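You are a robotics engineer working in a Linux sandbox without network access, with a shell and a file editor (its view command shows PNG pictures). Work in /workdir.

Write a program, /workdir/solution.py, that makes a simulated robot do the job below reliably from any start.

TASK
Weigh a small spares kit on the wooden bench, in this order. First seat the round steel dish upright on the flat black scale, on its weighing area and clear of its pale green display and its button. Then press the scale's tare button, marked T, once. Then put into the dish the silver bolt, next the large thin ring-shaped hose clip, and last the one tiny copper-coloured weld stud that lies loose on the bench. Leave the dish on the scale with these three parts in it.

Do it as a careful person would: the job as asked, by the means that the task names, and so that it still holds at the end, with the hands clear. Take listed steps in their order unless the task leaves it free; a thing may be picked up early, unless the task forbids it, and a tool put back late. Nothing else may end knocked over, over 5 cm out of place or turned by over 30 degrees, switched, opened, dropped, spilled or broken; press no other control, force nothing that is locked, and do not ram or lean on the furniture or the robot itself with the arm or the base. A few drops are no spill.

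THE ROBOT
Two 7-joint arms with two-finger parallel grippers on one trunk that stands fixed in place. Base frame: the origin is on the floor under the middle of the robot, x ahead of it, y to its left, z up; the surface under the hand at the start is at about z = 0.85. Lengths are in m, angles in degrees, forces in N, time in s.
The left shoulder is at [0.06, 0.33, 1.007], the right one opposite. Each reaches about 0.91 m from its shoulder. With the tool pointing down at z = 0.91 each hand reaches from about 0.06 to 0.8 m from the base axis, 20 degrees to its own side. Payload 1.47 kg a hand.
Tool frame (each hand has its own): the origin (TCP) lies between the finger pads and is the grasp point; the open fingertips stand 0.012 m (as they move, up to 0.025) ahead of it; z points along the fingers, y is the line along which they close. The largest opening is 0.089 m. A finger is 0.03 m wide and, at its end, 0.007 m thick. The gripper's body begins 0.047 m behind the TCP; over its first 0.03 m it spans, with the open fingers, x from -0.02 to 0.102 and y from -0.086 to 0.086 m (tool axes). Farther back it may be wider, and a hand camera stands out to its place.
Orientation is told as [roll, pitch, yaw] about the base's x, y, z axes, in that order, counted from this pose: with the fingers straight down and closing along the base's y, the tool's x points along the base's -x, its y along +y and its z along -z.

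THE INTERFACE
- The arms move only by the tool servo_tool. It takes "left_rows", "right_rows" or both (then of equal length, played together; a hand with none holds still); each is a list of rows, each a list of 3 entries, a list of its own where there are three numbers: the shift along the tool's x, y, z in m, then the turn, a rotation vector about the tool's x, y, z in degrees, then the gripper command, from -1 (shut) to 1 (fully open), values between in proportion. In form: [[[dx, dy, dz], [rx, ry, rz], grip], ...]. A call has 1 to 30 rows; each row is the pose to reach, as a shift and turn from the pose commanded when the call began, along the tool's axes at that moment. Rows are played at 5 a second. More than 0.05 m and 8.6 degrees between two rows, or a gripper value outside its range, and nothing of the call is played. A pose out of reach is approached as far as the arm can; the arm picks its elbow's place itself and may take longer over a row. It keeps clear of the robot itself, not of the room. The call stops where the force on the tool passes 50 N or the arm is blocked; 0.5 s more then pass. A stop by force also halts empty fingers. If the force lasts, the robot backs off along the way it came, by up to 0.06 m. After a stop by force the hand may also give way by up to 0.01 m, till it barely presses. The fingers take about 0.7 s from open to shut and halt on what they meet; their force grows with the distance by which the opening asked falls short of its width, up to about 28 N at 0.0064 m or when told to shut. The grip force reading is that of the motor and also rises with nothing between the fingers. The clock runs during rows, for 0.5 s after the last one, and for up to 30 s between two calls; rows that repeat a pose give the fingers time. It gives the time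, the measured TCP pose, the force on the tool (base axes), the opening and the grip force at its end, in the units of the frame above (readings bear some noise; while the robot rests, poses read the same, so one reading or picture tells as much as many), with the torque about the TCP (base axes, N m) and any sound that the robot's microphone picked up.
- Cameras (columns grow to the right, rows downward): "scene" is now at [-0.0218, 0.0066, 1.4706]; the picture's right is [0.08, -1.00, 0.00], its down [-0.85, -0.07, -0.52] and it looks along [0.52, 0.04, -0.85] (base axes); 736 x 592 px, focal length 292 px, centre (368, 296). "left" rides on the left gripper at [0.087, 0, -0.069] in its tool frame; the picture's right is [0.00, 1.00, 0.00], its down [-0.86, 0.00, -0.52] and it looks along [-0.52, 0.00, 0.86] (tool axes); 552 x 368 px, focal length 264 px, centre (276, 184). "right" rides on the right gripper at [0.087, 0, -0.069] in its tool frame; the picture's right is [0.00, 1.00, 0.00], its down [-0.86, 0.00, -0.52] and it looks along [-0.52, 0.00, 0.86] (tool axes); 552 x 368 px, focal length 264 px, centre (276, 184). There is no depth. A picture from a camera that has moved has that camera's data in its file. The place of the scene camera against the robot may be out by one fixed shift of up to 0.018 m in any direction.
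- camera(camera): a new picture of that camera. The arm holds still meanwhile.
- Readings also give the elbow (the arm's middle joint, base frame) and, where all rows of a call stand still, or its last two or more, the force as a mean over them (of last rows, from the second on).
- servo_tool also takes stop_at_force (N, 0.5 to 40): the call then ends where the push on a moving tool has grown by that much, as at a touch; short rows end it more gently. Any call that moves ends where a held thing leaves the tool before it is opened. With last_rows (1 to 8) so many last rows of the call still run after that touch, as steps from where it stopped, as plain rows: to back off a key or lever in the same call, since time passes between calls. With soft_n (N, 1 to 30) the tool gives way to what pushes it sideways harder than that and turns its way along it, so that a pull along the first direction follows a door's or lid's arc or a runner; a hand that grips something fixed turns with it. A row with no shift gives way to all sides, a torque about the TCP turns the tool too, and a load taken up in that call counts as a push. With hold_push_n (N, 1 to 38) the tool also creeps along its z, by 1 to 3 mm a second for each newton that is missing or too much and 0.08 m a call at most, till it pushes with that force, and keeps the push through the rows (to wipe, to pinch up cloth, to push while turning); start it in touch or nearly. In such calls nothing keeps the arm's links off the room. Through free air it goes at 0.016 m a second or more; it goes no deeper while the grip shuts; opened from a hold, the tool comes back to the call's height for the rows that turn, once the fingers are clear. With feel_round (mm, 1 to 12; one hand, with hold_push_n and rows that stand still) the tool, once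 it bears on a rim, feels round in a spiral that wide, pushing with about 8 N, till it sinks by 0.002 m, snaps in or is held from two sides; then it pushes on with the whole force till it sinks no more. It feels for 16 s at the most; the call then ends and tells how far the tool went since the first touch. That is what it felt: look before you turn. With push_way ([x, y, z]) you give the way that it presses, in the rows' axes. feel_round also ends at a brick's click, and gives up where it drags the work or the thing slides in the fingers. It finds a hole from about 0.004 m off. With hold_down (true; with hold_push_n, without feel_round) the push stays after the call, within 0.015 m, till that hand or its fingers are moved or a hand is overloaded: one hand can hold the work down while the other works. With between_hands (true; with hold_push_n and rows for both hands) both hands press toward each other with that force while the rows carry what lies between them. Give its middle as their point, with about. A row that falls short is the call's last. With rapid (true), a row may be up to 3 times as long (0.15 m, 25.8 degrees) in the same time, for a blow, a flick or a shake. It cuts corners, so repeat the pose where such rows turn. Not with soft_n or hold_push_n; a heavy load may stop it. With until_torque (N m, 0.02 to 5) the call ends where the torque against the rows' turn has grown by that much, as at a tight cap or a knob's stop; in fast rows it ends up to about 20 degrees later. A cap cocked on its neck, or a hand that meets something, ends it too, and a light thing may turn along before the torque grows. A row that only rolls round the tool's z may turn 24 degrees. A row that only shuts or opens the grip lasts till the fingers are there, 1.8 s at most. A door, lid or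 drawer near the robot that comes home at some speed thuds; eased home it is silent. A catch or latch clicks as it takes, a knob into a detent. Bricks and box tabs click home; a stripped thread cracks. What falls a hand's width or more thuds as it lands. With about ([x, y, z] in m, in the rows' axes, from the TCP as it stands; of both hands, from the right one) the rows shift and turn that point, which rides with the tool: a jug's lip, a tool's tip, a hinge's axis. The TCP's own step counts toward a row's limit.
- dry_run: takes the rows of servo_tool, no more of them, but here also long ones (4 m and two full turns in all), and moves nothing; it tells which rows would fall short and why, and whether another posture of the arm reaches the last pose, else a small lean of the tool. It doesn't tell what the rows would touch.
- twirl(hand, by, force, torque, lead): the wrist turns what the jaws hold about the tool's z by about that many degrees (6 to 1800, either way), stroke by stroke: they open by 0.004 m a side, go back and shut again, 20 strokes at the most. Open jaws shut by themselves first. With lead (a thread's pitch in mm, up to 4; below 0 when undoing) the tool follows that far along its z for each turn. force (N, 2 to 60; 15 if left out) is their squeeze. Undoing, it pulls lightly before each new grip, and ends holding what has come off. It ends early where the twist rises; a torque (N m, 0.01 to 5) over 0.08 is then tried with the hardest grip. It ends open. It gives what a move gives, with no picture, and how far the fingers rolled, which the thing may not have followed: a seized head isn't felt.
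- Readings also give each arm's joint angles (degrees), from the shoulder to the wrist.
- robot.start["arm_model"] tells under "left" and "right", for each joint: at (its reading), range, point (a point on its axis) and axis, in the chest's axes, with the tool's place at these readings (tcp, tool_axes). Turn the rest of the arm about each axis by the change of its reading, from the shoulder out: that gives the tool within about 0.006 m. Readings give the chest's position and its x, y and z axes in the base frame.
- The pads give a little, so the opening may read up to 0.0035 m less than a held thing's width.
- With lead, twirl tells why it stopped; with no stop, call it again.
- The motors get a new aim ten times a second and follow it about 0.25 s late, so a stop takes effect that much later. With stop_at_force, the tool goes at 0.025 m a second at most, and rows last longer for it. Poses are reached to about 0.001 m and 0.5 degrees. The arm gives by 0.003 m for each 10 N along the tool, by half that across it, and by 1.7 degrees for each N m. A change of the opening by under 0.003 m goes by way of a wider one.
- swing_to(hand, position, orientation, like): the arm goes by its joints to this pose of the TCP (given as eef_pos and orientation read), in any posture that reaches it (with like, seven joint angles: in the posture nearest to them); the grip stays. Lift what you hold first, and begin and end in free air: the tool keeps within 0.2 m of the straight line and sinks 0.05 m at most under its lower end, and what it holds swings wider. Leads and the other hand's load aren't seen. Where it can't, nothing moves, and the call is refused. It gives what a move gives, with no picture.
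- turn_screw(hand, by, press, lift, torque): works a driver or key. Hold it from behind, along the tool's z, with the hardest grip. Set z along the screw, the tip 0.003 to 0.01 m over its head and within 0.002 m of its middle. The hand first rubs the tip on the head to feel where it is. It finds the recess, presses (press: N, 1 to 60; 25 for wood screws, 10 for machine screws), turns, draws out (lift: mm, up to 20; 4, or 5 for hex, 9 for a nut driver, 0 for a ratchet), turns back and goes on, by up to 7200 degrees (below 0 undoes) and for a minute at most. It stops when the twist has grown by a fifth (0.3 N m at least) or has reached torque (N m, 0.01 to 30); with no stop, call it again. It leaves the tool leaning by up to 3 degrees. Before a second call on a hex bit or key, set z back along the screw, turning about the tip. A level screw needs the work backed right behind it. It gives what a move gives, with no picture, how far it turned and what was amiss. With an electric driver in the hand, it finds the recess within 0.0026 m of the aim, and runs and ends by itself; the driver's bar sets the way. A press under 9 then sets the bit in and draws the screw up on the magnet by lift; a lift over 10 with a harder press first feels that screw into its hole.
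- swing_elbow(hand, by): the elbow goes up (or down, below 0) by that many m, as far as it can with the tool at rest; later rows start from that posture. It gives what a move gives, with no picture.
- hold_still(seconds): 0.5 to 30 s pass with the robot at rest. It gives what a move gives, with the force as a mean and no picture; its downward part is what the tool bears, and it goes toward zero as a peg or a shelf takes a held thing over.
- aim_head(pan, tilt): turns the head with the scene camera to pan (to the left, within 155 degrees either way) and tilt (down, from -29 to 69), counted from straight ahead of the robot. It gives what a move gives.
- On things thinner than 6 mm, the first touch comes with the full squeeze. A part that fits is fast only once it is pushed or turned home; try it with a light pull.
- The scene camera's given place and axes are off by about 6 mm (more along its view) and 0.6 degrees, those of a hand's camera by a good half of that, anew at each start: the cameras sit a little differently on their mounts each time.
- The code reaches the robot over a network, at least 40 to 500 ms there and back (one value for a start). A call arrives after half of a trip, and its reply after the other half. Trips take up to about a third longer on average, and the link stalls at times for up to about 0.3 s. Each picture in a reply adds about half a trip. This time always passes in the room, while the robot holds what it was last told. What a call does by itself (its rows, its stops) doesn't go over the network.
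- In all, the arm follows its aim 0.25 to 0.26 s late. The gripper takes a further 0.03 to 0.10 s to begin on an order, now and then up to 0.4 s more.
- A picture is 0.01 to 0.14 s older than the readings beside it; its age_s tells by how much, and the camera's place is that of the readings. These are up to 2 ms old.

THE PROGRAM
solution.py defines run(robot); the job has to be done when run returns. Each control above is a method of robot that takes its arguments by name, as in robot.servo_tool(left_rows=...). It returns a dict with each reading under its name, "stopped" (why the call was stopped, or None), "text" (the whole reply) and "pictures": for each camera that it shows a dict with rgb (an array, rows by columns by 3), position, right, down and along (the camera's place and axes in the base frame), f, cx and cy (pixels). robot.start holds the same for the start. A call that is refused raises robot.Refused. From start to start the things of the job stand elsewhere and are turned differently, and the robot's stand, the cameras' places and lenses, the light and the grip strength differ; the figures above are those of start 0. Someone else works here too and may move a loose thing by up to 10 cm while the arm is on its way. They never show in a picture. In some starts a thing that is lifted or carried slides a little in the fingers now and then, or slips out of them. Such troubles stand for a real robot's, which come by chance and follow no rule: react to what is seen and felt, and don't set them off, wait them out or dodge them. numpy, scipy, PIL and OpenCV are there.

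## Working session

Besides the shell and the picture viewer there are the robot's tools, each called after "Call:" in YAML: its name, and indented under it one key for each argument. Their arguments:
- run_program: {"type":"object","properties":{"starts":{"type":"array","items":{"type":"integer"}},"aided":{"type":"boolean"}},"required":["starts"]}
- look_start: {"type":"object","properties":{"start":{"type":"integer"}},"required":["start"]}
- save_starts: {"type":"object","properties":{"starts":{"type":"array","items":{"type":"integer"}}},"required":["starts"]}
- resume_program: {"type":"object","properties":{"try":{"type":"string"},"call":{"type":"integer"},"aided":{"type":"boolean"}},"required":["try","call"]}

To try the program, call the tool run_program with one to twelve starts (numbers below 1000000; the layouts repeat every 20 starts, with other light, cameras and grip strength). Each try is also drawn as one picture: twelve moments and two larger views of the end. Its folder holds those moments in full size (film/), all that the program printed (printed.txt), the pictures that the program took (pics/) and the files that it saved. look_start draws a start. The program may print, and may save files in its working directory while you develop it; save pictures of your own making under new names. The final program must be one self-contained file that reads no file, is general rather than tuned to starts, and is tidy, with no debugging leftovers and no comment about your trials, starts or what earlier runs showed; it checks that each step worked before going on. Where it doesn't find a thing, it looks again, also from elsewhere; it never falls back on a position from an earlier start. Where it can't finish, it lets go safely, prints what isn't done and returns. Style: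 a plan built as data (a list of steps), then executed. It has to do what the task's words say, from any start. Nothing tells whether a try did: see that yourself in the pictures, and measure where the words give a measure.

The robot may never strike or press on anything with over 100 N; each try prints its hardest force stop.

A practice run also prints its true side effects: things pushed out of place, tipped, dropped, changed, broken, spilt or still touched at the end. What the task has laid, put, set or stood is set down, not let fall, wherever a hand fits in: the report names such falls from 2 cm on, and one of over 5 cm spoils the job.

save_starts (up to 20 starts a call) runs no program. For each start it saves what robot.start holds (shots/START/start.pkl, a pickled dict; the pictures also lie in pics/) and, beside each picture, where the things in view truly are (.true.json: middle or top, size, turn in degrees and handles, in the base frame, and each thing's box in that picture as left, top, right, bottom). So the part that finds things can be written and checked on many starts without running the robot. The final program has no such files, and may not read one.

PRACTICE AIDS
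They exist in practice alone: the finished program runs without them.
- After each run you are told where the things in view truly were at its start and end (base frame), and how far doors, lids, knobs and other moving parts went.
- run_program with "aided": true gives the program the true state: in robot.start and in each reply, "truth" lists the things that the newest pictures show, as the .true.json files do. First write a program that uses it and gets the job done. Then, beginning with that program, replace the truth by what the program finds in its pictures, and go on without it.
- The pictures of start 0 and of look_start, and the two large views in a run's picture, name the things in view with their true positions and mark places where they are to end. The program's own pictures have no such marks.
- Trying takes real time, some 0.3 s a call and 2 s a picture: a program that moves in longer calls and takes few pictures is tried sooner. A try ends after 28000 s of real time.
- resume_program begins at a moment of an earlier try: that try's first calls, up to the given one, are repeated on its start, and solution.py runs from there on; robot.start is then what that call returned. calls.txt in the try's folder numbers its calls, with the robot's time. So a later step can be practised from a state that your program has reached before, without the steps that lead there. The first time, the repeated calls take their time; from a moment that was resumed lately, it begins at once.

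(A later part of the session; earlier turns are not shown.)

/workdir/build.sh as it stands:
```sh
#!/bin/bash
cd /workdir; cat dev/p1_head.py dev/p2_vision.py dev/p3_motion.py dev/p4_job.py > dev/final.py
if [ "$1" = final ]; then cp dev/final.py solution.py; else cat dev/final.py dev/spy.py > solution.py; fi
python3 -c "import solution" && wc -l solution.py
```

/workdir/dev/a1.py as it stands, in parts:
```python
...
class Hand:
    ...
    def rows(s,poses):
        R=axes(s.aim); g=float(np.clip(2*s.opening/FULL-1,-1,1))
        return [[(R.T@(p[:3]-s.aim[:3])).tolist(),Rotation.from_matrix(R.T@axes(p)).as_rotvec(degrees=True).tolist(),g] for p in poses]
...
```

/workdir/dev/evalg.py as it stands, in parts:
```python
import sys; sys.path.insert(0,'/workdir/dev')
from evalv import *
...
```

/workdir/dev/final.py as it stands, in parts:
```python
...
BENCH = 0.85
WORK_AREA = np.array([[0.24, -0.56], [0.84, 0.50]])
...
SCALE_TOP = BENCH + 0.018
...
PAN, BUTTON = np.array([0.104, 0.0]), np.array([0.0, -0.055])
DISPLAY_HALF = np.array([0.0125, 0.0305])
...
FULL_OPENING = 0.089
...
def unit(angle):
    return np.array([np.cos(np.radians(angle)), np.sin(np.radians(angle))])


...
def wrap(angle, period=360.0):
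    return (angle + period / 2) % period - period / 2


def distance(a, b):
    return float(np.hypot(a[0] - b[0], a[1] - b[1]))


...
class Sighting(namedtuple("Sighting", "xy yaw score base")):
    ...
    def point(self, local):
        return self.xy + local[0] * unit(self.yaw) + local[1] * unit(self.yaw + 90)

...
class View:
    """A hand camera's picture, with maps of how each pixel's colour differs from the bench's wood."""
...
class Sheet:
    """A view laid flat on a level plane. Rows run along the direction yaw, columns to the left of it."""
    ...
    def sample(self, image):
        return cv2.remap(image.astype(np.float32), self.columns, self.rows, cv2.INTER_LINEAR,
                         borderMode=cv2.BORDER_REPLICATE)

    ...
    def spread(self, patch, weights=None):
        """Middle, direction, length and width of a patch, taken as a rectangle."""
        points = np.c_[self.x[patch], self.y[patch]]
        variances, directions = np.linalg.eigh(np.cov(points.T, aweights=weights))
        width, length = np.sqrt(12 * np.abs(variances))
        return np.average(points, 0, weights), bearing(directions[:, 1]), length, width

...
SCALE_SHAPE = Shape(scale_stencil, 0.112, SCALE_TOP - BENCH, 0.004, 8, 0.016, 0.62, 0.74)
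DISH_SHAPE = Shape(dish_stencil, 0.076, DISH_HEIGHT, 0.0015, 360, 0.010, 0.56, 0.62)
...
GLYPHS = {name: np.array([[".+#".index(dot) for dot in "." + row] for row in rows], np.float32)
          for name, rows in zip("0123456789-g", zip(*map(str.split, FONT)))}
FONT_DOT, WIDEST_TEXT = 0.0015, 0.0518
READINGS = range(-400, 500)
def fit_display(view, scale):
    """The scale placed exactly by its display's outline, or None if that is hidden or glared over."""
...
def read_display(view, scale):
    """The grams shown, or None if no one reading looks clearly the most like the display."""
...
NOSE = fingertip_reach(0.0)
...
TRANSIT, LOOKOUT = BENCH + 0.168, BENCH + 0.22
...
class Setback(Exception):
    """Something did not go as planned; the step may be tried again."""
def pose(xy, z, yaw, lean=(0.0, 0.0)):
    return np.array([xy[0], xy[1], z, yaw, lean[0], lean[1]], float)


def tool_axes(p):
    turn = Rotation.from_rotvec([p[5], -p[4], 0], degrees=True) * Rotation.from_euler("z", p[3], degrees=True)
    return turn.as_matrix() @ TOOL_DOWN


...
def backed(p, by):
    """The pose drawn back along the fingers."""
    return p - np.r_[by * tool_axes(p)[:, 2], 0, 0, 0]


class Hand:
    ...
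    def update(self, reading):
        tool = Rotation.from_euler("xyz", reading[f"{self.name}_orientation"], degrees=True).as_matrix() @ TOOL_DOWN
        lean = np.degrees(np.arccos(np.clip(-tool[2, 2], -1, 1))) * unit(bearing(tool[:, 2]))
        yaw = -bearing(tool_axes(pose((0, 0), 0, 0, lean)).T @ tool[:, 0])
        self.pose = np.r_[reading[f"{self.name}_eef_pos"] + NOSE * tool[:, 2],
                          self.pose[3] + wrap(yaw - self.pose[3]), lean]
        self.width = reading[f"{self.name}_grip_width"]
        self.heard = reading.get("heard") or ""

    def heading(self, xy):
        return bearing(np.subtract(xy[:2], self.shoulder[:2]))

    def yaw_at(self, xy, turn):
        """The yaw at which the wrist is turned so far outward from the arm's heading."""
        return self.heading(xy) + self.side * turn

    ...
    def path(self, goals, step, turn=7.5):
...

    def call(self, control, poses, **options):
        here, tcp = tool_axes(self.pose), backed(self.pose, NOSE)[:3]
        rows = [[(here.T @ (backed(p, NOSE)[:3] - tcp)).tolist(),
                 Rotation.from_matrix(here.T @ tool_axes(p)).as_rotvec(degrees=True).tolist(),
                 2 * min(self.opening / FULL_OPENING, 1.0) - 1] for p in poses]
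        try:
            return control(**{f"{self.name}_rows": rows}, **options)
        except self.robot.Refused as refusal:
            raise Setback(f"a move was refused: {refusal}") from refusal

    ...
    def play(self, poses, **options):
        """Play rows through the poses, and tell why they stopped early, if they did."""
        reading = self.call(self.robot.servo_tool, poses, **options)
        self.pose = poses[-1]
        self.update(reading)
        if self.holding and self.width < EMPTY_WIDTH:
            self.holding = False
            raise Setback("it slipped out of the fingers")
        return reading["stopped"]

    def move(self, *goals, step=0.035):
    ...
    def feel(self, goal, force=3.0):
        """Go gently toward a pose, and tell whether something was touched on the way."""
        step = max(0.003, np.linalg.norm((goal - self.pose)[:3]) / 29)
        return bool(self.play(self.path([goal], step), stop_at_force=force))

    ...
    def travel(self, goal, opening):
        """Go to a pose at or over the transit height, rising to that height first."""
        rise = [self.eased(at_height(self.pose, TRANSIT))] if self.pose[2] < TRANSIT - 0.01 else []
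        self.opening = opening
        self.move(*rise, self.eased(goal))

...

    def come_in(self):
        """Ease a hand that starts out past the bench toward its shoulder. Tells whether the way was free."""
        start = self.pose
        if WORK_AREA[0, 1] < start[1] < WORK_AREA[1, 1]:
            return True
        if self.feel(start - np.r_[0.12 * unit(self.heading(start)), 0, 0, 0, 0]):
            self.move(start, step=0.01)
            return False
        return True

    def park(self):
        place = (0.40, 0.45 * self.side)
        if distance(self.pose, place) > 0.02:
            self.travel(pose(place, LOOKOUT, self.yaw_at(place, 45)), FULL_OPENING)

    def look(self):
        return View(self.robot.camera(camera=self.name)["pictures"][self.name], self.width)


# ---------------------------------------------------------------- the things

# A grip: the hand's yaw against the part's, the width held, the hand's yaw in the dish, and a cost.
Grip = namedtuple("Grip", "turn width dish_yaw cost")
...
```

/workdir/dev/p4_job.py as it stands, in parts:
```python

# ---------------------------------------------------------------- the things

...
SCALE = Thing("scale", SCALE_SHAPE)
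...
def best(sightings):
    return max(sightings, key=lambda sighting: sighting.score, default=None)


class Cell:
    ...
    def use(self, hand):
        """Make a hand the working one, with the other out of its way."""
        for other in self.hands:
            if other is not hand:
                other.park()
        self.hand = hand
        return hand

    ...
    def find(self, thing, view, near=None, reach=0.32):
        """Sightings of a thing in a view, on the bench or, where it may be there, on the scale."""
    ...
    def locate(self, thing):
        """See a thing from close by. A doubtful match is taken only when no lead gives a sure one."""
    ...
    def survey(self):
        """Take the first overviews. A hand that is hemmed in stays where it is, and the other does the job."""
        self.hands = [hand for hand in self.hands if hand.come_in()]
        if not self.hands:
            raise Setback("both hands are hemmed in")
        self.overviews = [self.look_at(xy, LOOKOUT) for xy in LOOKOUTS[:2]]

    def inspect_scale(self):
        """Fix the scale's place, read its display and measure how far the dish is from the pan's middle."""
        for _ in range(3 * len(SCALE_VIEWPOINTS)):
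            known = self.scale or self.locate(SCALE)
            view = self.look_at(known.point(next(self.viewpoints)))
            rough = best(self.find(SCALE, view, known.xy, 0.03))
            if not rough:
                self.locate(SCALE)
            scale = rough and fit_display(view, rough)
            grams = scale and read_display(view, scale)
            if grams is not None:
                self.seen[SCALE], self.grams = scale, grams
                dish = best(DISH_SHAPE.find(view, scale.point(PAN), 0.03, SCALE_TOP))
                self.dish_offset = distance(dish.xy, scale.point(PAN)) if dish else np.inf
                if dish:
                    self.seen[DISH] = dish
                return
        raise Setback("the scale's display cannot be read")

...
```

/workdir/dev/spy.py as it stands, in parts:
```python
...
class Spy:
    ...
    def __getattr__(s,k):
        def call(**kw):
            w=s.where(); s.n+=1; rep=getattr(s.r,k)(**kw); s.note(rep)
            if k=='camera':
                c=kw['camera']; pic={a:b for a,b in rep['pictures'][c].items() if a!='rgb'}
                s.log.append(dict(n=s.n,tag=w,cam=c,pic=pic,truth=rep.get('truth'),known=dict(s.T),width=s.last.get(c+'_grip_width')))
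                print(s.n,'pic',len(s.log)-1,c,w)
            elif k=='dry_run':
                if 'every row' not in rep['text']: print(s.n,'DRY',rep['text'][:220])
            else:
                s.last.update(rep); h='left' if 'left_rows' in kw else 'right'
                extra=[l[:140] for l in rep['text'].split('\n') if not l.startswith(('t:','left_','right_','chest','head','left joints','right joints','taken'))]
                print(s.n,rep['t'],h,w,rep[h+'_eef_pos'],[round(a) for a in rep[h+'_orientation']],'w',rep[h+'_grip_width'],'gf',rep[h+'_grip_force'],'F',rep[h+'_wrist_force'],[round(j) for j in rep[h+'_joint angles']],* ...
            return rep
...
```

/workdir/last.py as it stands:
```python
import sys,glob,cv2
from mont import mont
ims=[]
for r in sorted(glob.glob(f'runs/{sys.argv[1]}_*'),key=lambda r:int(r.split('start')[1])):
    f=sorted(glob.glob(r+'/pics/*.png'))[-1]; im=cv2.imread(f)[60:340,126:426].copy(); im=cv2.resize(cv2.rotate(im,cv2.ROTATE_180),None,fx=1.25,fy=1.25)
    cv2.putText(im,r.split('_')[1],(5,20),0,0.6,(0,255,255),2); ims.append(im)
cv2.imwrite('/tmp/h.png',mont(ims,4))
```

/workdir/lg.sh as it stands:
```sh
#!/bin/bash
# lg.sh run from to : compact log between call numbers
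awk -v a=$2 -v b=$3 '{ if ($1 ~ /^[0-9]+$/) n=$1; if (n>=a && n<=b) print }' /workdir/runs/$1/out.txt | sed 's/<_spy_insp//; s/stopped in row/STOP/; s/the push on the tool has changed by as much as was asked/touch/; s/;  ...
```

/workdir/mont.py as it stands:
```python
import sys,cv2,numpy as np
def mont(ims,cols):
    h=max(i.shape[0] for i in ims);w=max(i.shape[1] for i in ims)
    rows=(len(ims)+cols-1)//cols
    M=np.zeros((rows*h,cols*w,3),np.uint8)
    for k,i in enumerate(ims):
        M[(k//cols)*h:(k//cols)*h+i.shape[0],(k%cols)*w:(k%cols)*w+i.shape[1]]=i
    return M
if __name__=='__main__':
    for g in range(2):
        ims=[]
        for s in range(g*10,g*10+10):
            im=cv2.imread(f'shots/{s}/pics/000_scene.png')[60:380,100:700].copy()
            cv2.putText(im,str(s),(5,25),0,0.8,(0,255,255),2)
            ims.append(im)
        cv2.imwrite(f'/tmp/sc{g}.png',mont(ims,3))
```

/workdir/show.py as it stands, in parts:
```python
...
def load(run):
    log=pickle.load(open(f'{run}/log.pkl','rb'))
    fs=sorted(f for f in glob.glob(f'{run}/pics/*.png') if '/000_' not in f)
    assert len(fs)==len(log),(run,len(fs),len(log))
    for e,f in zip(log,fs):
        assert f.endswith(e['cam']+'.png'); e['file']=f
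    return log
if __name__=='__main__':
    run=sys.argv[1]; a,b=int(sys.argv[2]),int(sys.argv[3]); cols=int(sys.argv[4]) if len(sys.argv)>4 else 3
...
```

Call:
run_program:
  starts: [23]

```text
start 23: the program ran to its end; ended at 97 s after 53 calls; force stops 0; side effects: none; picture: runs/016_start23/film.png
truly, at the start (base frame, m): steel parts dish middle [0.63, 0.125, 0.871], turned 15.0 degrees; parts scale pan top [0.668, -0.069, 0.868], turned -90.0 degrees; parts scale tare button middle [0.564, -0.124, 0.869], slid to -0.0 (shut 0.0, open 0.002); bolt middle [0.476, 0.146, 0.859], turned -101.0 degrees; parts dish top [0.63, 0.125, 0.864], turned 15.0 degrees; hose clip middle [0.408, -0.139, 0.856], turned -53.0 degrees; weld stud middle [0.374, -0.344, 0.853], turned 67.0 degrees; right feeder hopper gate middle [0.674, 0.876, 1.044], slid to -0.0 (shut 0.0, open 0.04); parts scale middle [0.65, -0.069, 0.859], turned -90.0 degrees; cross screwdriver middle [0.72, -0.269, 0.865], turned 2.0 degrees; right feeder level paddle middle [0.632, 0.919, 0.887], turned to -0.0 degrees (shut 0.0, open 14.0); spanner middle [0.72, -0.219, 0.854], turned 0.0 degrees; sample jug middle [0.68, 0.33, 0.922], turned -70.0 degrees
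truly, at the end (base frame, m): steel parts dish middle [0.63, 0.125, 0.871], turned 15.0 degrees; parts scale pan top [0.668, -0.069, 0.868], turned -90.0 degrees; parts scale tare button middle [0.564, -0.124, 0.869], slid to -0.0 (shut 0.0, open 0.002); bolt middle [0.476, 0.146, 0.859], turned -101.0 degrees; parts dish top [0.63, 0.125, 0.864], turned 15.0 degrees; hose clip middle [0.408, -0.139, 0.856], turned -53.0 degrees; weld stud middle [0.374, -0.344, 0.853], turned 67.0 degrees; parts scale middle [0.65, -0.069, 0.859], turned -90.0 degrees; right feeder hopper gate middle [0.674, 0.876, 1.044], slid to -0.0 (shut 0.0, open 0.04); spanner middle [0.72, -0.219, 0.854], turned 0.0 degrees; cross screwdriver middle [0.72, -0.269, 0.865], turned 2.0 degrees; right feeder level paddle middle [0.632, 0.919, 0.887], turned to -0.0 degrees (shut 0.0, open 14.0); sample jug middle [0.68, 0.33, 0.922], turned -70.0 degrees; nut middle [0.79, 0.101, 0.854], turned -80.0 degrees
truly, parts that move: parts scale tare button slides from 0 (shut) to 2 (open) mm: -0 at the start, -0 to -0 on the way, -0 at the end; right feeder hopper gate slides from 0 (shut) to 40 (open) mm: -0 at the start, -0 to -0 on the way, -0 at the end; right feeder level paddle turns from 0 (shut) to 14 (open) degrees: -0 at the start, -0 to -0 on the way, -0 at the end
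 [29, 31, 16, 61, -9, 67, -140] [0.2244, -0.2223, 1.2307] [0.6069, 0.1101, 1.0995]  ['the left wrist leant on something, up to 7 N', 'hardest press of base, trunk or arm so far: 62 N', 'stops so far: 2']
  up 74.1 [29, 31, 16, 61, -9, 67, -140] [0.2244, -0.2223, 1.2307] [0.6069, 0.1101, 1.0994]  ['right hand out of reach, approached as far as the arm can: row 1', 'the left wrist leant on something, up to 7 N', 'hardest press of base, trunk or arm so far: 62 N', 'stops so far: 2']
(0.3, -0.44) 80.2 [-3, -46, -11, 134, -8, 92, -132] [-0.1163, -0.325, 1.2442] [0.2879, -0.4192, 1.0898]  ['the left wrist leant on something, up to 6 N', 'hardest press of base, trunk or arm so far: 62 N', 'stops so far: 2']
  up 81.1 [-3, -46, -11, 134, -8, 92, -132] [-0.1163, -0.325, 1.2442] [0.2879, -0.4192, 1.0898]  ['right hand out of reach, approached as far as the arm can: row 1', 'the left wrist leant on something, up to 6 N', 'hardest press of base, trunk or arm so far: 62 N', 'stops so far: 2']
(0.48, 0.15) 87.0 [34, 30, 26, 58, -13, 89, -138] [0.2051, -0.2071, 1.2358] [0.4614, 0.1417, 1.0904]  ['the left wrist leant on something, up to 7 N', 'hardest press of base, trunk or arm so far: 62 N', 'stops so far: 2']
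  up 88.0 [34, 30, 26, 58, -13, 89, -138] [0.2051, -0.2071, 1.2358] [0.4614, 0.1417, 1.0903]  ['right hand out of reach, approached as far as the arm can: row 1', 'the left wrist leant on something, up to 7 N', 'hardest press of base, trunk or arm so far: 62 N', 'stops so far: 2']
(0.38, -0.1) 92.0 [17, -19, 17, 114, 6, 85, -148] [0.0096, -0.3314, 1.2988] [0.3627, -0.0974, 1.0979]  ['the left wrist leant on something, up to 5 N', 'hardest press of base, trunk or arm so far: 62 N', 'stops so far: 2']
  up 93.0 [17, -19, 17, 114, 6, 85, -148] [0.0096, -0.3314, 1.2988] [0.3627, -0.0974, 1.0979]  ['right hand out of reach, approached as far as the arm can: row 1', 'the left wrist leant on something, up to 4 N', 'hardest press of base, trunk or arm so far: 62 N', 'stops so far: 2']
(0.5, -0.1) 95.7 [14, 0, 16, 96, 0, 84, -143] [0.104, -0.3076, 1.2991] [0.476, -0.0982, 1.095]  ['the left wrist leant on something, up to 6 N', 'hardest press of base, trunk or arm so far: 62 N', 'stops so far: 2']
  up 96.6 [14, 0, 16, 96, 0, 84, -143] [0.104, -0.3076, 1.2991] [0.4761, -0.0982, 1.0951]  ['right hand out of reach, approached as far as the arm can: row 1', 'the left wrist leant on something, up to 6 N', 'hardest press of base, trunk or arm so far: 62 N', 'stops so far: 2']
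```

```bash
cd /workdir; cut -c1-330 runs/016_start23/printed.txt | sed "s/, 'hardest press.*//; s/right hand out of reach, approached as far as the arm can/OOR/; s/the left wrist leant on something, up to/LW/"
```

```text
[  0.46700102   0.65691591   1.06531869 360.5198993    1.88917604
   1.21675223]
left joints allow a turn about the tool's z of: [310.0, -30.0]
LW 29 N
chest position: [0.0002, 0.0001, 1.007]
chest axes: [[1.0, 0.0, 0.0], [0.0, 1.0, 0.0], [0.0, 0.0, 1.0]]
head pan, tilt: [-8.6, 55.8]
hardest press of base, trunk or arm so far: 62 N
stops so far: 2
stopped in row 6 (left hand): the arm was blocked; the commanded pose is now the measured one
(0.34, 0.18) 10.6 [91, 23, -39, 70, 14, 91, -152] [0.09, -0.1775, 1.2608] [0.3184, 0.1727, 1.095]  ['LW 4 N'
(0.34, -0.18) 14.5 [82, -44, -33, 126, -22, 92, -118] [0.0647, -0.5025, 1.2488] [0.326, -0.1779, 1.0911]  ['LW 6 N'
(0.6, -0.07) 17.9 [62, 34, -58, 63, 29, 97, -159] [0.1865, -0.1858, 1.2348] [0.5793, -0.0668, 1.0955]  ['LW 7 N'
(0.34, 0.18) 21.8 [99, 26, -52, 72, 20, 91, -156] [0.0778, -0.1658, 1.2579] [0.321, 0.1702, 1.0924]  ['LW 6 N'
(0.34, -0.18) 25.8 [92, -48, -37, 124, -27, 97, -111] [0.0968, -0.5193, 1.2321] [0.3212, -0.1759, 1.0958]  ['LW 5 N'
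(0.48, -0.36) 29.0 [84, -44, -58, 109, -36, 97, -110] [0.0847, -0.5152, 1.2379] [0.4608, -0.3487, 1.0927]  ['LW 6 N'
(0.54, -0.12) 32.3 [138, -31, -90, 87, -31, 93, -122] [0.208, -0.3925, 1.258] [0.5217, -0.1157, 1.0953]  ['LW 7 N'
SB the arm fell short of a pose
(0.635, 0.12) 36.2 [175, -54, -92, 64, -63, 86, -118] [0.3022, -0.296, 1.1783] [0.5959, 0.077, 1.0915]  ['LW 7 N'
  up 37.2 [175, -52, -94, 64, -61, 85, -119] [0.2963, -0.2971, 1.1833] [0.5959, 0.0769, 1.0916]  ['OOR: row 1', 'LW 8 N'
park 42.3 [75, -62, -50, 113, -46, 110, -88] [0.037, -0.5784, 1.1714] [0.4001, -0.4535, 1.0945]  ['LW 5 N'
  up 44.5 [-12, -22, -6, 118, -2, 84, -133] [-0.0044, -0.3247, 1.2972] [0.4008, -0.4529, 1.0949]  ['OOR: row 1', 'LW 7 N'
(0.635, 0.12) 50.0 [27, 36, 21, 62, -14, 66, -137] [0.2391, -0.2189, 1.2153] [0.6079, 0.1174, 1.044]  ['LW 6 N'
  up 50.9 [27, 36, 21, 62, -14, 66, -137] [0.2391, -0.2189, 1.2153] [0.6079, 0.1174, 1.044]  ['OOR: row 1', 'LW 6 N'
(0.34, 0.18) 54.5 [38, 21, 32, 72, -11, 90, -137] [0.1584, -0.2154, 1.2649] [0.3185, 0.1687, 1.0925]  ['LW 6 N'
  up 55.4 [38, 21, 32, 72, -11, 90, -137] [0.1584, -0.2154, 1.2649] [0.3185, 0.1686, 1.0925]  ['OOR: row 1', 'LW 6 N'
(0.34, -0.18) 59.9 [16, -34, 10, 126, 6, 88, -149] [-0.0546, -0.3546, 1.2812] [0.3228, -0.1729, 1.0947]  ['LW 6 N'
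  up 60.8 [16, -34, 10, 126, 6, 88, -149] [-0.0546, -0.3546, 1.2812] [0.3228, -0.1729, 1.0947]  ['OOR: row 1', 'LW 6 N'
(0.48, -0.36) 64.0 [3, -14, -5, 111, -1, 83, -143] [0.0379, -0.3351, 1.3036] [0.4648, -0.3494, 1.0916]  ['LW 6 N'
  up 64.9 [3, -14, -5, 111, -1, 83, -143] [0.0379, -0.3351, 1.3036] [0.4649, -0.3494, 1.0916]  ['OOR: row 1', 'LW 6 N'
(0.54, -0.12) 68.8 [16, 6, 9, 89, -1, 85, -142] [0.1357, -0.2985, 1.2903] [0.5206, -0.1163, 1.0945]  ['LW 7 N'
  up 69.7 [16, 6, 9, 89, -1, 85, -142] [0.1357, -0.2985, 1.2903] [0.5205, -0.1163, 1.0945]  ['OOR: row 1', 'LW 7 N'
(0.635, 0.12) 73.2 [29, 31, 16, 61, -9, 67, -140] [0.2244, -0.2223, 1.2307] [0.6069, 0.1101, 1.0995]  ['LW 7 N'
  up 74.1 [29, 31, 16, 61, -9, 67, -140] [0.2244, -0.2223, 1.2307] [0.6069, 0.1101, 1.0994]  ['OOR: row 1', 'LW 7 N'
(0.3, -0.44) 80.2 [-3, -46, -11, 134, -8, 92, -132] [-0.1163, -0.325, 1.2442] [0.2879, -0.4192, 1.0898]  ['LW 6 N'
  up 81.1 [-3, -46, -11, 134, -8, 92, -132] [-0.1163, -0.325, 1.2442] [0.2879, -0.4192, 1.0898]  ['OOR: row 1', 'LW 6 N'
(0.48, 0.15) 87.0 [34, 30, 26, 58, -13, 89, -138] [0.2051, -0.2071, 1.2358] [0.4614, 0.1417, 1.0904]  ['LW 7 N'
  up 88.0 [34, 30, 26, 58, -13, 89, -138] [0.2051, -0.2071, 1.2358] [0.4614, 0.1417, 1.0903]  ['OOR: row 1', 'LW 7 N'
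(0.38, -0.1) 92.0 [17, -19, 17, 114, 6, 85, -148] [0.0096, -0.3314, 1.2988] [0.3627, -0.0974, 1.0979]  ['LW 5 N'
  up 93.0 [17, -19, 17, 114, 6, 85, -148] [0.0096, -0.3314, 1.2988] [0.3627, -0.0974, 1.0979]  ['OOR: row 1', 'LW 4 N'
(0.5, -0.1) 95.7 [14, 0, 16, 96, 0, 84, -143] [0.104, -0.3076, 1.2991] [0.476, -0.0982, 1.095]  ['LW 6 N'
  up 96.6 [14, 0, 16, 96, 0, 84, -143] [0.104, -0.3076, 1.2991] [0.4761, -0.0982, 1.0951]  ['OOR: row 1', 'LW 6 N'
```

```bash
cd /workdir; for s in 63 26 123 69 67 76; do ./lg.sh 015_start$s 0 2 700 | sed 's/the commanded pose now lies.*far as//'; grep -c leant runs/015_start$s/out.txt; done; python3 last.py 015
```

```text
1 1.9 left feel<come_in<survey [0.4504, 0.6427, 1.0958] [0, 0, 0] w 0.089 gf 0.0 F [1.0, -0.2, -0.9] [-16, 5, -24, 91, 2, 85, 140] the left wrist leant on something, up to 14 N stops so far: 1 STOP 6 (left hand): the arm was blocked
2 3.3 left move<come_in<survey [0.464, 0.6518, 1.0936] [0, 0, 0] w 0.089 gf 0.0 F [0.1, -0.1, 0.3] [-17, 9, -24, 87, 3, 85, 139] the left wrist leant on something, up to 4 N stops so far: 1
2
1 1.7 left feel<come_in<survey [0.4397, 0.659, 1.1005] [-1, 1, 0] w 0.0889 gf 0.0 F [-0.3, -1.2, -0.2] [-25, 6, -17, 87, 2, 87, 138] STOP 5 (left hand): the force on the tool changed by as much as was asked; the commanded pose now lies on the row's line, as far a
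2 2.7 left move<come_in<survey [0.4501, 0.668, 1.1025] [0, -1, 0] w 0.0889 gf 0.0 F [-0.2, -0.8, 0.3] [-25, 8, -17, 86, 2, 86, 137]
0
1 1.7 left feel<come_in<survey [0.4561, 0.6446, 1.1287] [0, 0, 0] w 0.0888 gf 0.1 F [0.4, -0.7, -0.1] [-27, 8, -13, 81, 2, 91, 140] STOP 5 (left hand): the force on the tool changed by as much as was asked; the commanded pose now lies on the row's line, as far a
2 3.1 left move<come_in<survey [0.4638, 0.6519, 1.1305] [0, 0, 0] w 0.0888 gf 0.1 F [0.6, 0.7, 0.2] [-27, 10, -13, 78, 2, 92, 140]
0
1 6.5 left feel<come_in<survey [0.2589, 0.5287, 1.1262] [0, 0, 0] w 0.0889 gf 0.0 F [0.4, -0.6, 0.7] [-37, -37, -5, 123, -3, 94, 139]
2 9.9 right move<travel<park [0.4008, -0.449, 1.0922] [0, 0, -65] w 0.0889 gf 0.0 F [0.6, -0.7, -0.5] [50, -40, -47, 117, -28, 93, -106]
0
1 6.8 left feel<come_in<survey [0.2585, 0.5277, 1.0881] [0, 0, 0] w 0.0888 gf 0.1 F [-0.2, 0.4, -0.7] [-38, -39, -5, 130, -3, 88, 139]
2 9.7 right move<travel<park [0.3997, -0.45, 1.0949] [0, 0, -64] w 0.0889 gf 0.1 F [0.1, -0.1, -1.0] [26, -29, -34, 118, -15, 87, -120]
0
1 6.7 left feel<come_in<survey [0.2772, 0.5079, 1.1076] [0, 0, 0] w 0.0887 gf 0.1 F [0.6, 0.5, 0.6] [-38, -38, -1, 127, 0, 91, 141]
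2 9.4 right move<travel<park [0.4002, -0.4493, 1.0938] [0, 0, -65] w 0.0887 gf 0.1 F [0.2, -0.4, 0.6] [42, -36, -44, 117, -24, 90, -111]
0
```

View /tmp/h.png

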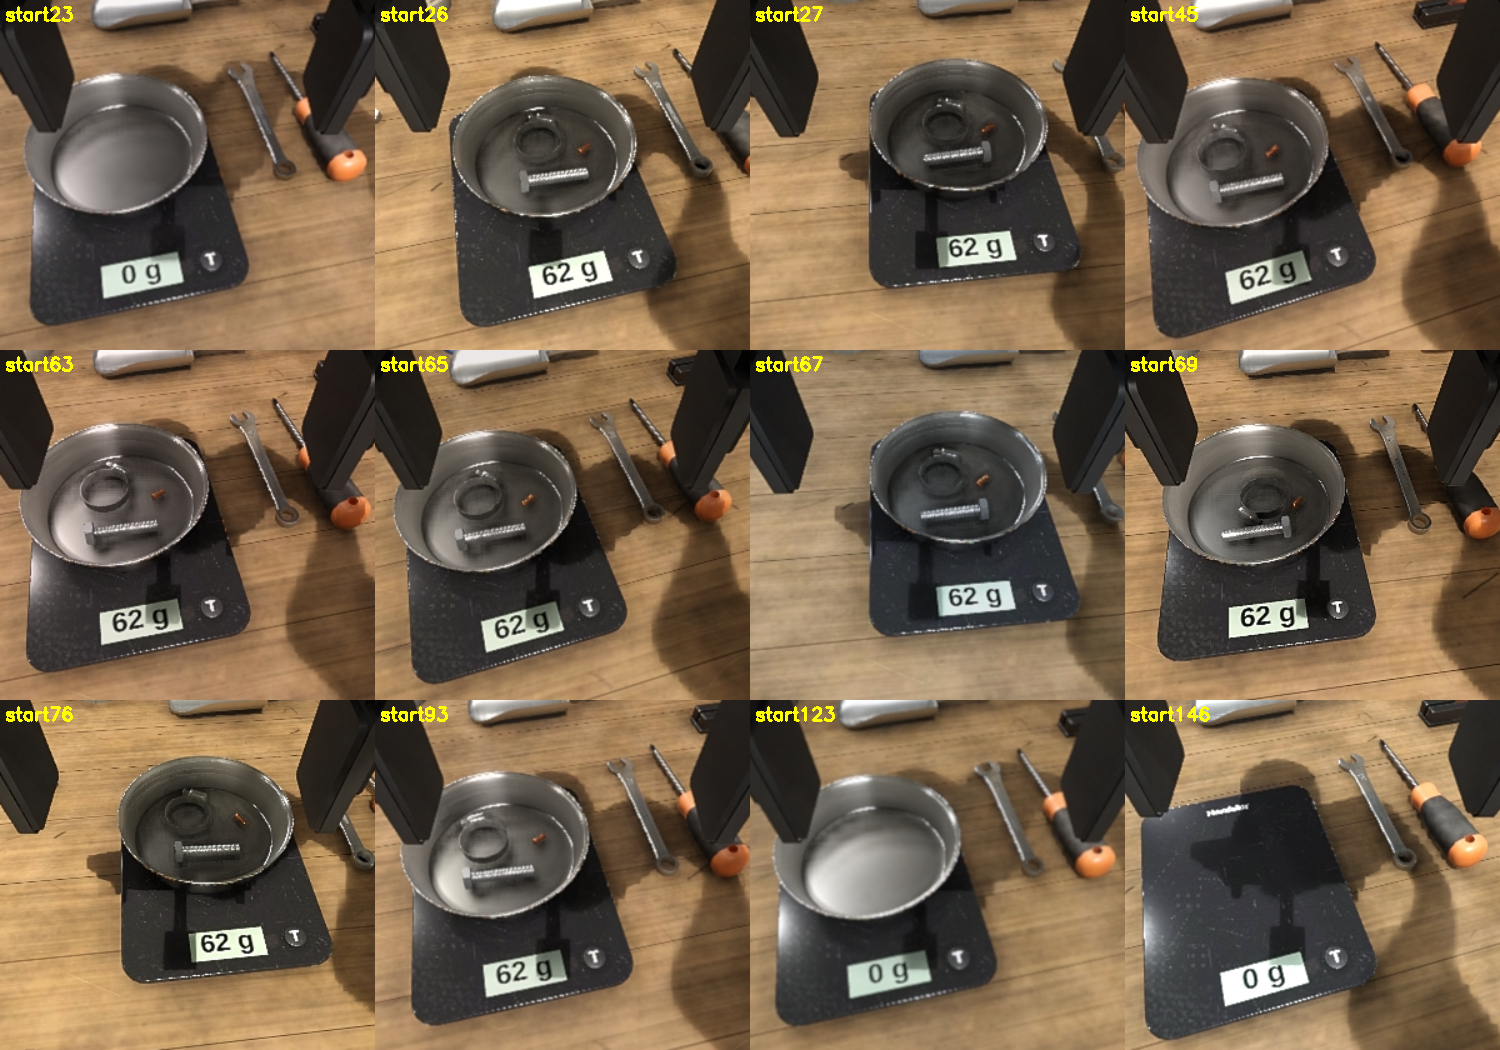

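```bash
cd /workdir; python3 - <<'E'
p='dev/p3_motion.py'; s=open(p).read()
a=s.index('    def come_in(self):'); b=s.index('    def look(self):')
s=s[:a]+'''    def come_in(self):
        """Ease a hand that starts out past the bench up and toward its shoulder. Tells whether the way was free."""
        if not WORK_AREA[0, 1] < self.pose[1] < WORK_AREA[1, 1]:
            up, inward = max(LOOKOUT + 0.03 - self.pose[2], 0), -0.12 * unit(self.heading(self.pose))
            for shift in ([0, 0, up, 0, 0, 0], [*inward, 0, 0, 0, 0]):
                before = self.pose
                if self.feel(before + shift):
                    self.move(before, step=0.01)
                    return False
        return True

    def raise_elbow(self):
        """With the elbow at its highest, the shoulder's joints are far from their ends."""
        self.update(self.call(self.robot.swing_elbow, hand=self.name, by=0.2))

    def park(self):
        place = (0.40, 0.45 * self.side)
        if distance(self.pose, place) > 0.02:
            self.travel(pose(place, LOOKOUT, self.yaw_at(place, 45)), FULL_OPENING)
            self.raise_elbow()

'''+s[b:]
a=s.index('    def call(self'); b=s.index('        self.pose = poses[-1]')
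s=s[:a]+'''    def rows(self, poses):
        here, tcp = tool_axes(self.pose), backed(self.pose, NOSE)[:3]
        return {f"{self.name}_rows": [[(here.T @ (backed(p, NOSE)[:3] - tcp)).tolist(),
                                       Rotation.from_matrix(here.T @ tool_axes(p)).as_rotvec(degrees=True).tolist(),
                                       2 * min(self.opening / FULL_OPENING, 1.0) - 1] for p in poses]}

    def call(self, control, **arguments):
        try:
            return control(**arguments)
        except self.robot.Refused as refusal:
            raise Setback(f"a move was refused: {refusal}") from refusal

    def reaches(self, *goals):
        return "every row is in reach" in self.call(self.robot.dry_run, **self.rows(self.path(goals, 1.0, 60)))["text"]

    def play(self, poses, **options):
        """Play rows through the poses, and tell why they stopped early, if they did."""
        reading = self.call(self.robot.servo_tool, **self.rows(poses), **options)
'''+s[b:]
s=s.replace('''        self.heard = reading''','''        self.twisted = abs(reading[f"{self.name}_joint angles"][2]) > 70
        self.heard = reading''')
open(p,'w').write(s)

p='dev/p4_job.py'; s=open(p).read()
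s=s.replace('''        """Make a hand the working one, with the other out of its way."""
        for other in self.hands:
            if other is not hand:
''','''        """Make a hand the working one, with the other out of its way. An arm that has got twisted starts afresh."""
        for other in self.hands:
            if other is not hand or hand.twisted:
''')
s=s.replace('''            raise Setback("both hands are hemmed in")
''','''            raise Setback("both hands are hemmed in")
        for hand in self.hands:
            hand.raise_elbow()
''')
s=s.replace('''            if not rough:
                self.locate(SCALE)
            scale = rough and fit_display(view, rough)
            grams = scale and read_display(view, scale)
            if grams is not None:
                self.seen[SCALE], self.grams = scale, grams
                dish = best(DISH_SHAPE.find(view, scale.point(PAN), 0.03, SCALE_TOP))
                self.dish_offset = distance(dish.xy, scale.point(PAN)) if dish else np.inf
''','''            reading = rough and read_scale(view, rough)
            if not rough:
                self.locate(SCALE)
            elif reading:
                self.seen[SCALE], self.grams = reading
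                dish = best(DISH_SHAPE.find(view, self.scale.point(PAN), 0.03, SCALE_TOP))
                self.dish_offset = distance(dish.xy, self.scale.point(PAN)) if dish else np.inf
''')
open(p,'w').write(s)

p='dev/p2_vision.py'; s=open(p).read()
a=s.index('FONT_DOT, WIDEST_TEXT')
s=s[:a]+'''FONT_DOT, WIDEST_TEXT, TEXT_CELL = 0.0015, 0.0518, 0.0005
READINGS = range(-400, 500)


def lit_patch(view, scale):
    """Middle, direction, length and width of the bright patch where the scale's display should be."""
    sheet = Sheet(view, scale.xy, DISPLAY_HALF + 0.009, 0.0003, SCALE_TOP, scale.yaw)
    green = sheet.sample(view.rgb[..., 1])
    lit = (green > np.percentile(green, [20, 85]) @ [0.72, 0.28]) & sheet.seen
    lit = cv2.morphologyEx(lit.astype(np.uint8), cv2.MORPH_OPEN, np.ones((3, 3), np.uint8))
    outlines, _ = cv2.findContours(lit, cv2.RETR_EXTERNAL, cv2.CHAIN_APPROX_NONE)
    if not outlines:
        return scale.xy, scale.yaw, 0.0, 0.0
    hull = cv2.convexHull(max(outlines, key=cv2.contourArea))
    return sheet.spread(cv2.fillConvexPoly(np.zeros_like(lit), hull, 1) > 0)


def lettering(grams, width):
    """A reading as the display would show it, in the middle of a strip."""
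    dots = np.hstack([GLYPHS[name] for name in f"{grams}g"])
    zoom = min(FONT_DOT, WIDEST_TEXT / dots.shape[1]) / TEXT_CELL
    text = cv2.resize(dots, None, fx=zoom, fy=zoom)
    before = (width - text.shape[1]) // 2
    return np.pad(text, [(0, 0), (before, width - text.shape[1] - before)])


def read_scale(view, scale):
    """The scale, placed exactly by its display, and the grams shown; None if no one reading clearly fits best."""
    xy, yaw, length, width = lit_patch(view, scale)
    if np.abs([width, length] - 2 * DISPLAY_HALF).max() > 0.006:
        return None
    scale = scale._replace(xy=xy, yaw=wrap(scale.yaw + wrap(yaw + 90 - scale.yaw, 180)))
    zoom = length / (2 * DISPLAY_HALF[1])
    sheet = Sheet(view, xy, zoom * (DISPLAY_HALF - 0.0012), zoom * TEXT_CELL, SCALE_TOP, scale.yaw + 180)
    green = sheet.sample(view.rgb[..., 1]) + 1
    ink = np.pad(1 - green / cv2.morphologyEx(green, cv2.MORPH_CLOSE, np.ones((15, 15), np.uint8)), 3)
    likeness = [cv2.matchTemplate(ink, lettering(grams, green.shape[1]), cv2.TM_CCOEFF_NORMED).max()
                for grams in READINGS]
    second, first = np.sort(likeness)[-2:]
    return (scale, READINGS[np.argmax(likeness)]) if first > max(0.8, second + 0.008) else None
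'''
open(p,'w').write(s)

p='dev/spy.py'; s=open(p).read()
s=s.replace("h='left' if 'left_rows' in kw else 'right'","h=kw.get('hand') or ('left' if 'left_rows' in kw else 'right')")
open(p,'w').write(s)
E
./build.sh
cat > /tmp/d.py <<'E'
import sys,glob; sys.path.insert(0,'/workdir'); sys.path.insert(0,'/workdir/dev')
import final
from final import *
from show import load
from multiprocessing import Pool
cv2.setNumThreads(1)
src=open('/workdir/dev/final.py').read(); a=src.index('def read_scale'); b=src.index('# ------',a)
exec(src[a:b].replace('return (scale, READINGS[np.argmax(likeness)]) if first > max(0.8, second + 0.008) else None','return READINGS[np.argmax(likeness)],first,first-second,length'))
def job(run):
    log=load(run); out=[]
    for e in log:
        if 'inspect_scale' not in e['tag'] or e['cam']=='scene': continue
        t=e['known'].get('parts scale pan')
        if not t: continue
        pan=np.array(t.get('centre',t.get('top'))[:2])
        v=View({**e['pic'],'rgb':cv2.imread(e['file'])[...,::-1]},e['width'])
        r=best(SCALE_SHAPE.find(v,pan-[0.104,0],0.03,BENCH))
        if r: out.append(read_scale(v,r) or (-999,0,0,0))
    return run,out
if __name__=='__main__':
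  for run,out in Pool(2).map(job,sorted(glob.glob('runs/009*')+glob.glob('runs/010*')+glob.glob('runs/015*'))):
        o=np.array(out,float)
        if len(o): print(run[5:],len(o),sorted(set(o[:,0].astype(int).tolist())),'like',np.sort(o[:,1])[:2].round(2),'margin',np.sort(o[:,2])[:2].round(3))
E
time python3 /tmp/d.py
```

```text
1018 solution.py
009_start12 7 [0, 42, 60, 62, 300] like [0.93 0.94] margin [0.025 0.028]
009_start13 8 [0, 42, 60, 62, 300] like [0.93 0.93] margin [0.023 0.025]
009_start14 7 [0, 42, 60, 62, 300] like [0.85 0.92] margin [0.014 0.027]
009_start15 7 [0, 42, 60, 62, 300] like [0.91 0.92] margin [0.018 0.019]
009_start16 8 [0, 42, 60, 62, 300] like [0.92 0.92] margin [0.022 0.025]
009_start17 10 [0, 42, 60, 62, 300] like [0.91 0.91] margin [0.025 0.026]
009_start18 7 [0, 42, 60, 62, 300] like [0.91 0.92] margin [0.02  0.025]
009_start19 8 [0, 42, 60, 62, 300] like [0.92 0.92] margin [0.018 0.027]
010_start20 12 [0, 42, 60, 62, 300] like [0.89 0.9 ] margin [0.027 0.029]
010_start21 7 [0, 42, 60, 62, 300] like [0.91 0.92] margin [0.022 0.026]
010_start22 7 [0, 42, 60, 62, 300] like [0.92 0.93] margin [0.019 0.023]
010_start24 7 [0, 42, 60, 62, 300] like [0.91 0.92] margin [0.025 0.025]
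010_start25 6 [0, 42, 60, 62, 300] like [0.91 0.92] margin [0.023 0.027]
010_start27 11 [0, 300] like [0.91 0.92] margin [0.034 0.046]
010_start28 6 [0, 42, 60, 62, 300] like [0.83 0.91] margin [0.019 0.023]
010_start29 6 [0, 42, 60, 62, 300] like [0.9  0.91] margin [0.018 0.025]
010_start30 9 [0, 42, 60, 62, 108, 300] like [0.92 0.93] margin [0.016 0.025]
010_start31 7 [-9, 0, 42, 60, 62, 300] like [0.61 0.87] margin [0.007 0.021]
015_start123 15 [0, 300] like [0.93 0.93] margin [0.039 0.044]
015_start146 9 [0] like [0.93 0.93] margin [0.056 0.06 ]
015_start23 15 [0, 300] like [0.93 0.93] margin [0.042 0.05 ]
015_start26 7 [0, 42, 60, 62, 300] like [0.92 0.93] margin [0.019 0.026]
015_start27 8 [0, 42, 60, 62, 300] like [0.92 0.93] margin [0.018 0.025]
015_start45 6 [0, 42, 60, 62, 300] like [0.91 0.93] margin [0.016 0.024]
015_start63 9 [0, 42, 60, 62, 265, 300] like [0.91 0.91] margin [0.014 0.017]
015_start65 6 [0, 42, 60, 62, 300] like [0.91 0.92] margin [0.015 0.025]
015_start67 8 [0, 42, 60, 62, 300] like [0.93 0.93] margin [0.02  0.026]
015_start69 9 [-999, 0, 42, 60, 62, 300] like [0. 0.] margin [0. 0.]
015_start76 8 [0, 42, 60, 62, 300] like [0.88 0.9 ] margin [0.016 0.017]
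015_start93 6 [0, 42, 60, 62, 300] like [0.91 0.93] margin [0.018 0.028]
real	3m51.863s
user	6m14.613s
sys	0m0.661s
```

```bash
cd /workdir; grep -n -E "SCALE|^[A-Za-z]|truth" runs/015_start63/out.txt | cut -c1-170 | head -60; echo; grep -E "find weld|SCALE|^[A-Za-z]|truth.*stud|pic" runs/015_start76/out.txt | cut -c1-200 | tail -52
```

```text
15:     SCALE [ 0.5605 -0.0642] 0.3 0 g offset inf None
39:     truth 27 steel parts dish [0.63, 0.125, 0.871] -> [0.631, 0.132, 0.874] 19.0 1
41:     truth 28 steel parts dish [0.631, 0.132, 0.874] -> [0.633, 0.133, 0.918] 19.0 2
43:     truth 29 steel parts dish [0.633, 0.133, 0.918] -> [0.664, -0.065, 0.92] 19.0 2
45:     truth 30 steel parts dish [0.664, -0.065, 0.92] -> [0.664, -0.063, 0.89] 20.0 1
52:     SCALE [ 0.5604 -0.0644] -0.1 265 g offset 0.0088 0.84
62:     truth 43 steel parts dish [0.665, -0.063, 0.889] -> [0.669, -0.058, 0.892] 23.0 2
64:     truth 44 steel parts dish [0.669, -0.058, 0.892] -> [0.67, -0.058, 0.919] 23.0 2
66:     truth 45 steel parts dish [0.67, -0.058, 0.919] -> [0.665, -0.066, 0.918] 23.0 2
68:     truth 46 steel parts dish [0.665, -0.066, 0.918] -> [0.665, -0.066, 0.89] 23.0 2
75:     SCALE [ 0.5608 -0.0634] -1.0 300 g offset 0.0042 0.72
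76:Done: seat the dish on the scale; the scale reads 300 g
84:     SCALE [ 0.5606 -0.0642] 0.3 0 g offset 0.0053 0.84
85:Done: press the tare button; the scale reads 0 g
100:     truth 66 bolt [0.476, 0.146, 0.859] -> [0.48, 0.145, 0.859] -105.0 1
102:     truth 67 bolt [0.48, 0.145, 0.859] -> [0.469, 0.146, 0.897] -105.0 1
104:     truth 68 bolt [0.469, 0.146, 0.897] -> [0.603, 0.06, 0.858] -103.0 60
106:put the bolt into the dish: it slipped out of the fingers
111:     SCALE [ 0.5604 -0.0645] -0.2 0 g offset 0.0048 0.85
127:     truth 84 bolt [0.606, 0.059, 0.858] -> [0.603, 0.059, 0.931] -107.0 61
129:     truth 85 bolt [0.603, 0.059, 0.931] -> [0.637, -0.065, 0.933] -87.0 62
131:     truth 86 bolt [0.637, -0.065, 0.933] -> [0.637, -0.065, 0.89] -87.0 62
139:     SCALE [ 0.561  -0.0631] -0.8 42 g offset 0.0042 0.74
140:Done: put the bolt into the dish; the scale reads 42 g
156:     truth 102 hose clip [0.409, -0.142, 0.856] -> [0.4, -0.134, 0.897] -58.0 0
158:     truth 103 hose clip [0.4, -0.134, 0.897] -> [0.508, -0.186, 0.91] 59.0 0
160:     truth 104 hose clip [0.508, -0.186, 0.91] -> [0.686, -0.058, 0.93] 50.0 4
162:     truth 105 hose clip [0.686, -0.058, 0.93] -> [0.685, -0.058, 0.89] 50.0 4
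170:     SCALE [ 0.5605 -0.0643] 0.3 60 g offset 0.0053 0.84
171:Done: put the hose clip into the dish; the scale reads 60 g
186:     truth 120 weld stud [0.374, -0.344, 0.853] -> [0.382, -0.347, 0.853] 68.0 80
188:put the weld stud into the dish: the fingers did not close on the weld stud
193:     SCALE [ 0.5604 -0.0644] -0.2 60 g offset 0.0042 0.85
205:     truth 134 weld stud [0.382, -0.347, 0.853] -> [0.379, -0.345, 0.893] 77.0 58
207:     truth 135 weld stud [0.379, -0.345, 0.893] -> [0.67, -0.099, 0.928] 121.0 56
209:     truth 136 weld stud [0.67, -0.099, 0.928] -> [0.671, -0.1, 0.885] 121.0 56
217:     SCALE [ 0.5608 -0.0633] -0.8 62 g offset 0.0042 0.75
218:Done: put the weld stud into the dish; the scale reads 62 g
219:Done: leave the dish on the scale; the scale reads 62 g

     find weld stud 0.14 []
94 pic 18 right look_at<leads<locate:weld stud
     find weld stud 0.32 [([0.637, 0.327], 113, 0.72, 0.85)]
     truth 96 stud tub [0.98, 0.17, 0.9] -> [0.98, 0.31, 0.9] -87.0 0
     truth 96 stud tub [0.98, 0.31, 0.9] -> [0.98, 0.17, 0.9] -80.0 0
     truth 97 stud tub [0.98, 0.17, 0.9] -> [0.98, 0.31, 0.9] -87.0 0
     truth 97 stud tub [0.98, 0.31, 0.9] -> [0.98, 0.17, 0.9] -80.0 0
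97 pic 19 left look_at<close_looks<locate:weld stud
     find weld stud 0.14 []
99 pic 20 left look_at<leads<locate:weld stud
     find weld stud 0.32 [([0.324, -0.338], 84, 0.88, 0.85)]
102 pic 21 right look_at<leads<locate:weld stud
     find weld stud 0.32 []
104 pic 22 right look_at<leads<locate:weld stud
     find weld stud 0.32 [([0.73, -0.168], -180, 0.68, 0.85)]
106 pic 23 right look_at<close_looks<locate:weld stud
     find weld stud 0.14 []
109 pic 24 left look_at<leads<locate:weld stud
     find weld stud 0.32 []
111 pic 25 left look_at<leads<locate:weld stud
     find weld stud 0.32 [([0.649, 0.305], 118, 0.77, 0.85)]
113 pic 26 left look_at<leads<locate:weld stud
     find weld stud 0.32 [([0.325, -0.333], 86, 0.93, 0.85), ([0.244, -0.083], -173, 0.55, 0.85)]
115 pic 27 left look_at<close_looks<locate:weld stud
     find weld stud 0.14 []
put the weld stud into the dish: the weld stud is nowhere to be seen
118 pic 28 right look_at<inspect_scale<_spy_insp
     SCALE [ 0.5356 -0.0858] 0.3 60 g offset 0.0053 0.87
     find weld stud 0.32 [([0.73, -0.168], -180, 0.68, 0.85)]
     find weld stud 0.32 []
     find weld stud 0.32 [([0.649, 0.305], 118, 0.77, 0.85)]
     find weld stud 0.32 [([0.325, -0.333], 86, 0.93, 0.85), ([0.244, -0.083], -173, 0.55, 0.85)]
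120 pic 29 right look_at<close_looks<locate:weld stud
     find weld stud 0.14 [([0.327, -0.342], 78, 0.65, 0.85)]
122 pic 30 right look_at<close_looks<locate:weld stud
     find weld stud 0.14 [([0.324, -0.345], 79, 0.95, 0.85)]
124 306.6 right move<travel<pick_up:weld stud [0.3314, -0.3454, 1.0413] [0, 0, 169] w 0.0366 gf 0.0 F [0.2, 0.4, -0.2] [-17, -42, 10, 140, 6, 82, 0]
125 313.4 right feel<descend<pick_up:weld stud [0.3323, -0.3463, 0.9107] [0, 0, 169] w 0.0366 gf 0.0 F [0.5, -0.3, 0.2] [-16, -38, 12, 159, 8, 59, 0]
126 pic 31 right look_again<pick_up<add_part:weld stud
     find weld stud 0.02 [([0.322, -0.345], 75, 0.97, 0.85)]
127 314.9 right move<pick_up<add_part:weld stud [0.3316, -0.346, 0.8994] [0, 0, 169] w 0.0366 gf 0.0 F [-0.7, 0.3, -0.5] [-15, -37, 12, 160, 9, 56, 0]
128 317.9 right feel<pick_up<add_part:weld stud [0.3304, -0.3457, 0.8746] [0, 0, 170] w 0.0365 gf 0.1 F [-0.5, 1.2, 2.0] [-15, -34, 12, 163, 9, 51, 0] stopped in row 11 (right hand): the force on the 
129 318.9 right move<pick_up<add_part:weld stud [0.3316, -0.346, 0.8754] [0, 0, 170] w 0.0362 gf 0.1 F [-0.1, 0.0, 1.3] [-15, -34, 12, 163, 9, 51, 0]
130 320.1 right grip<pick_up<add_part:weld stud [0.3316, -0.346, 0.8755] [0, 0, 170] w 0.013 gf 25.5 F [-1.1, -0.6, 0.6] [-15, -34, 12, 163, 9, 51, 0]
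     truth 131 weld stud [0.322, -0.344, 0.853] -> [0.323, -0.345, 0.892] -101.0 3
     truth 132 weld stud [0.323, -0.345, 0.892] -> [0.621, -0.176, 0.923] 30.0 3
     truth 133 weld stud [0.621, -0.176, 0.923] -> [0.65, -0.121, 0.926] 30.0 3
     truth 134 weld stud [0.65, -0.121, 0.926] -> [0.65, -0.12, 0.885] 30.0 3
139 pic 32 right look_at<inspect_scale<_spy_insp
     SCALE [ 0.5354 -0.0858] 0.2 62 g offset 0.0069 0.86
Done: put the weld stud into the dish; the scale reads 62 g
Done: leave the dish on the scale; the scale reads 62 g
```

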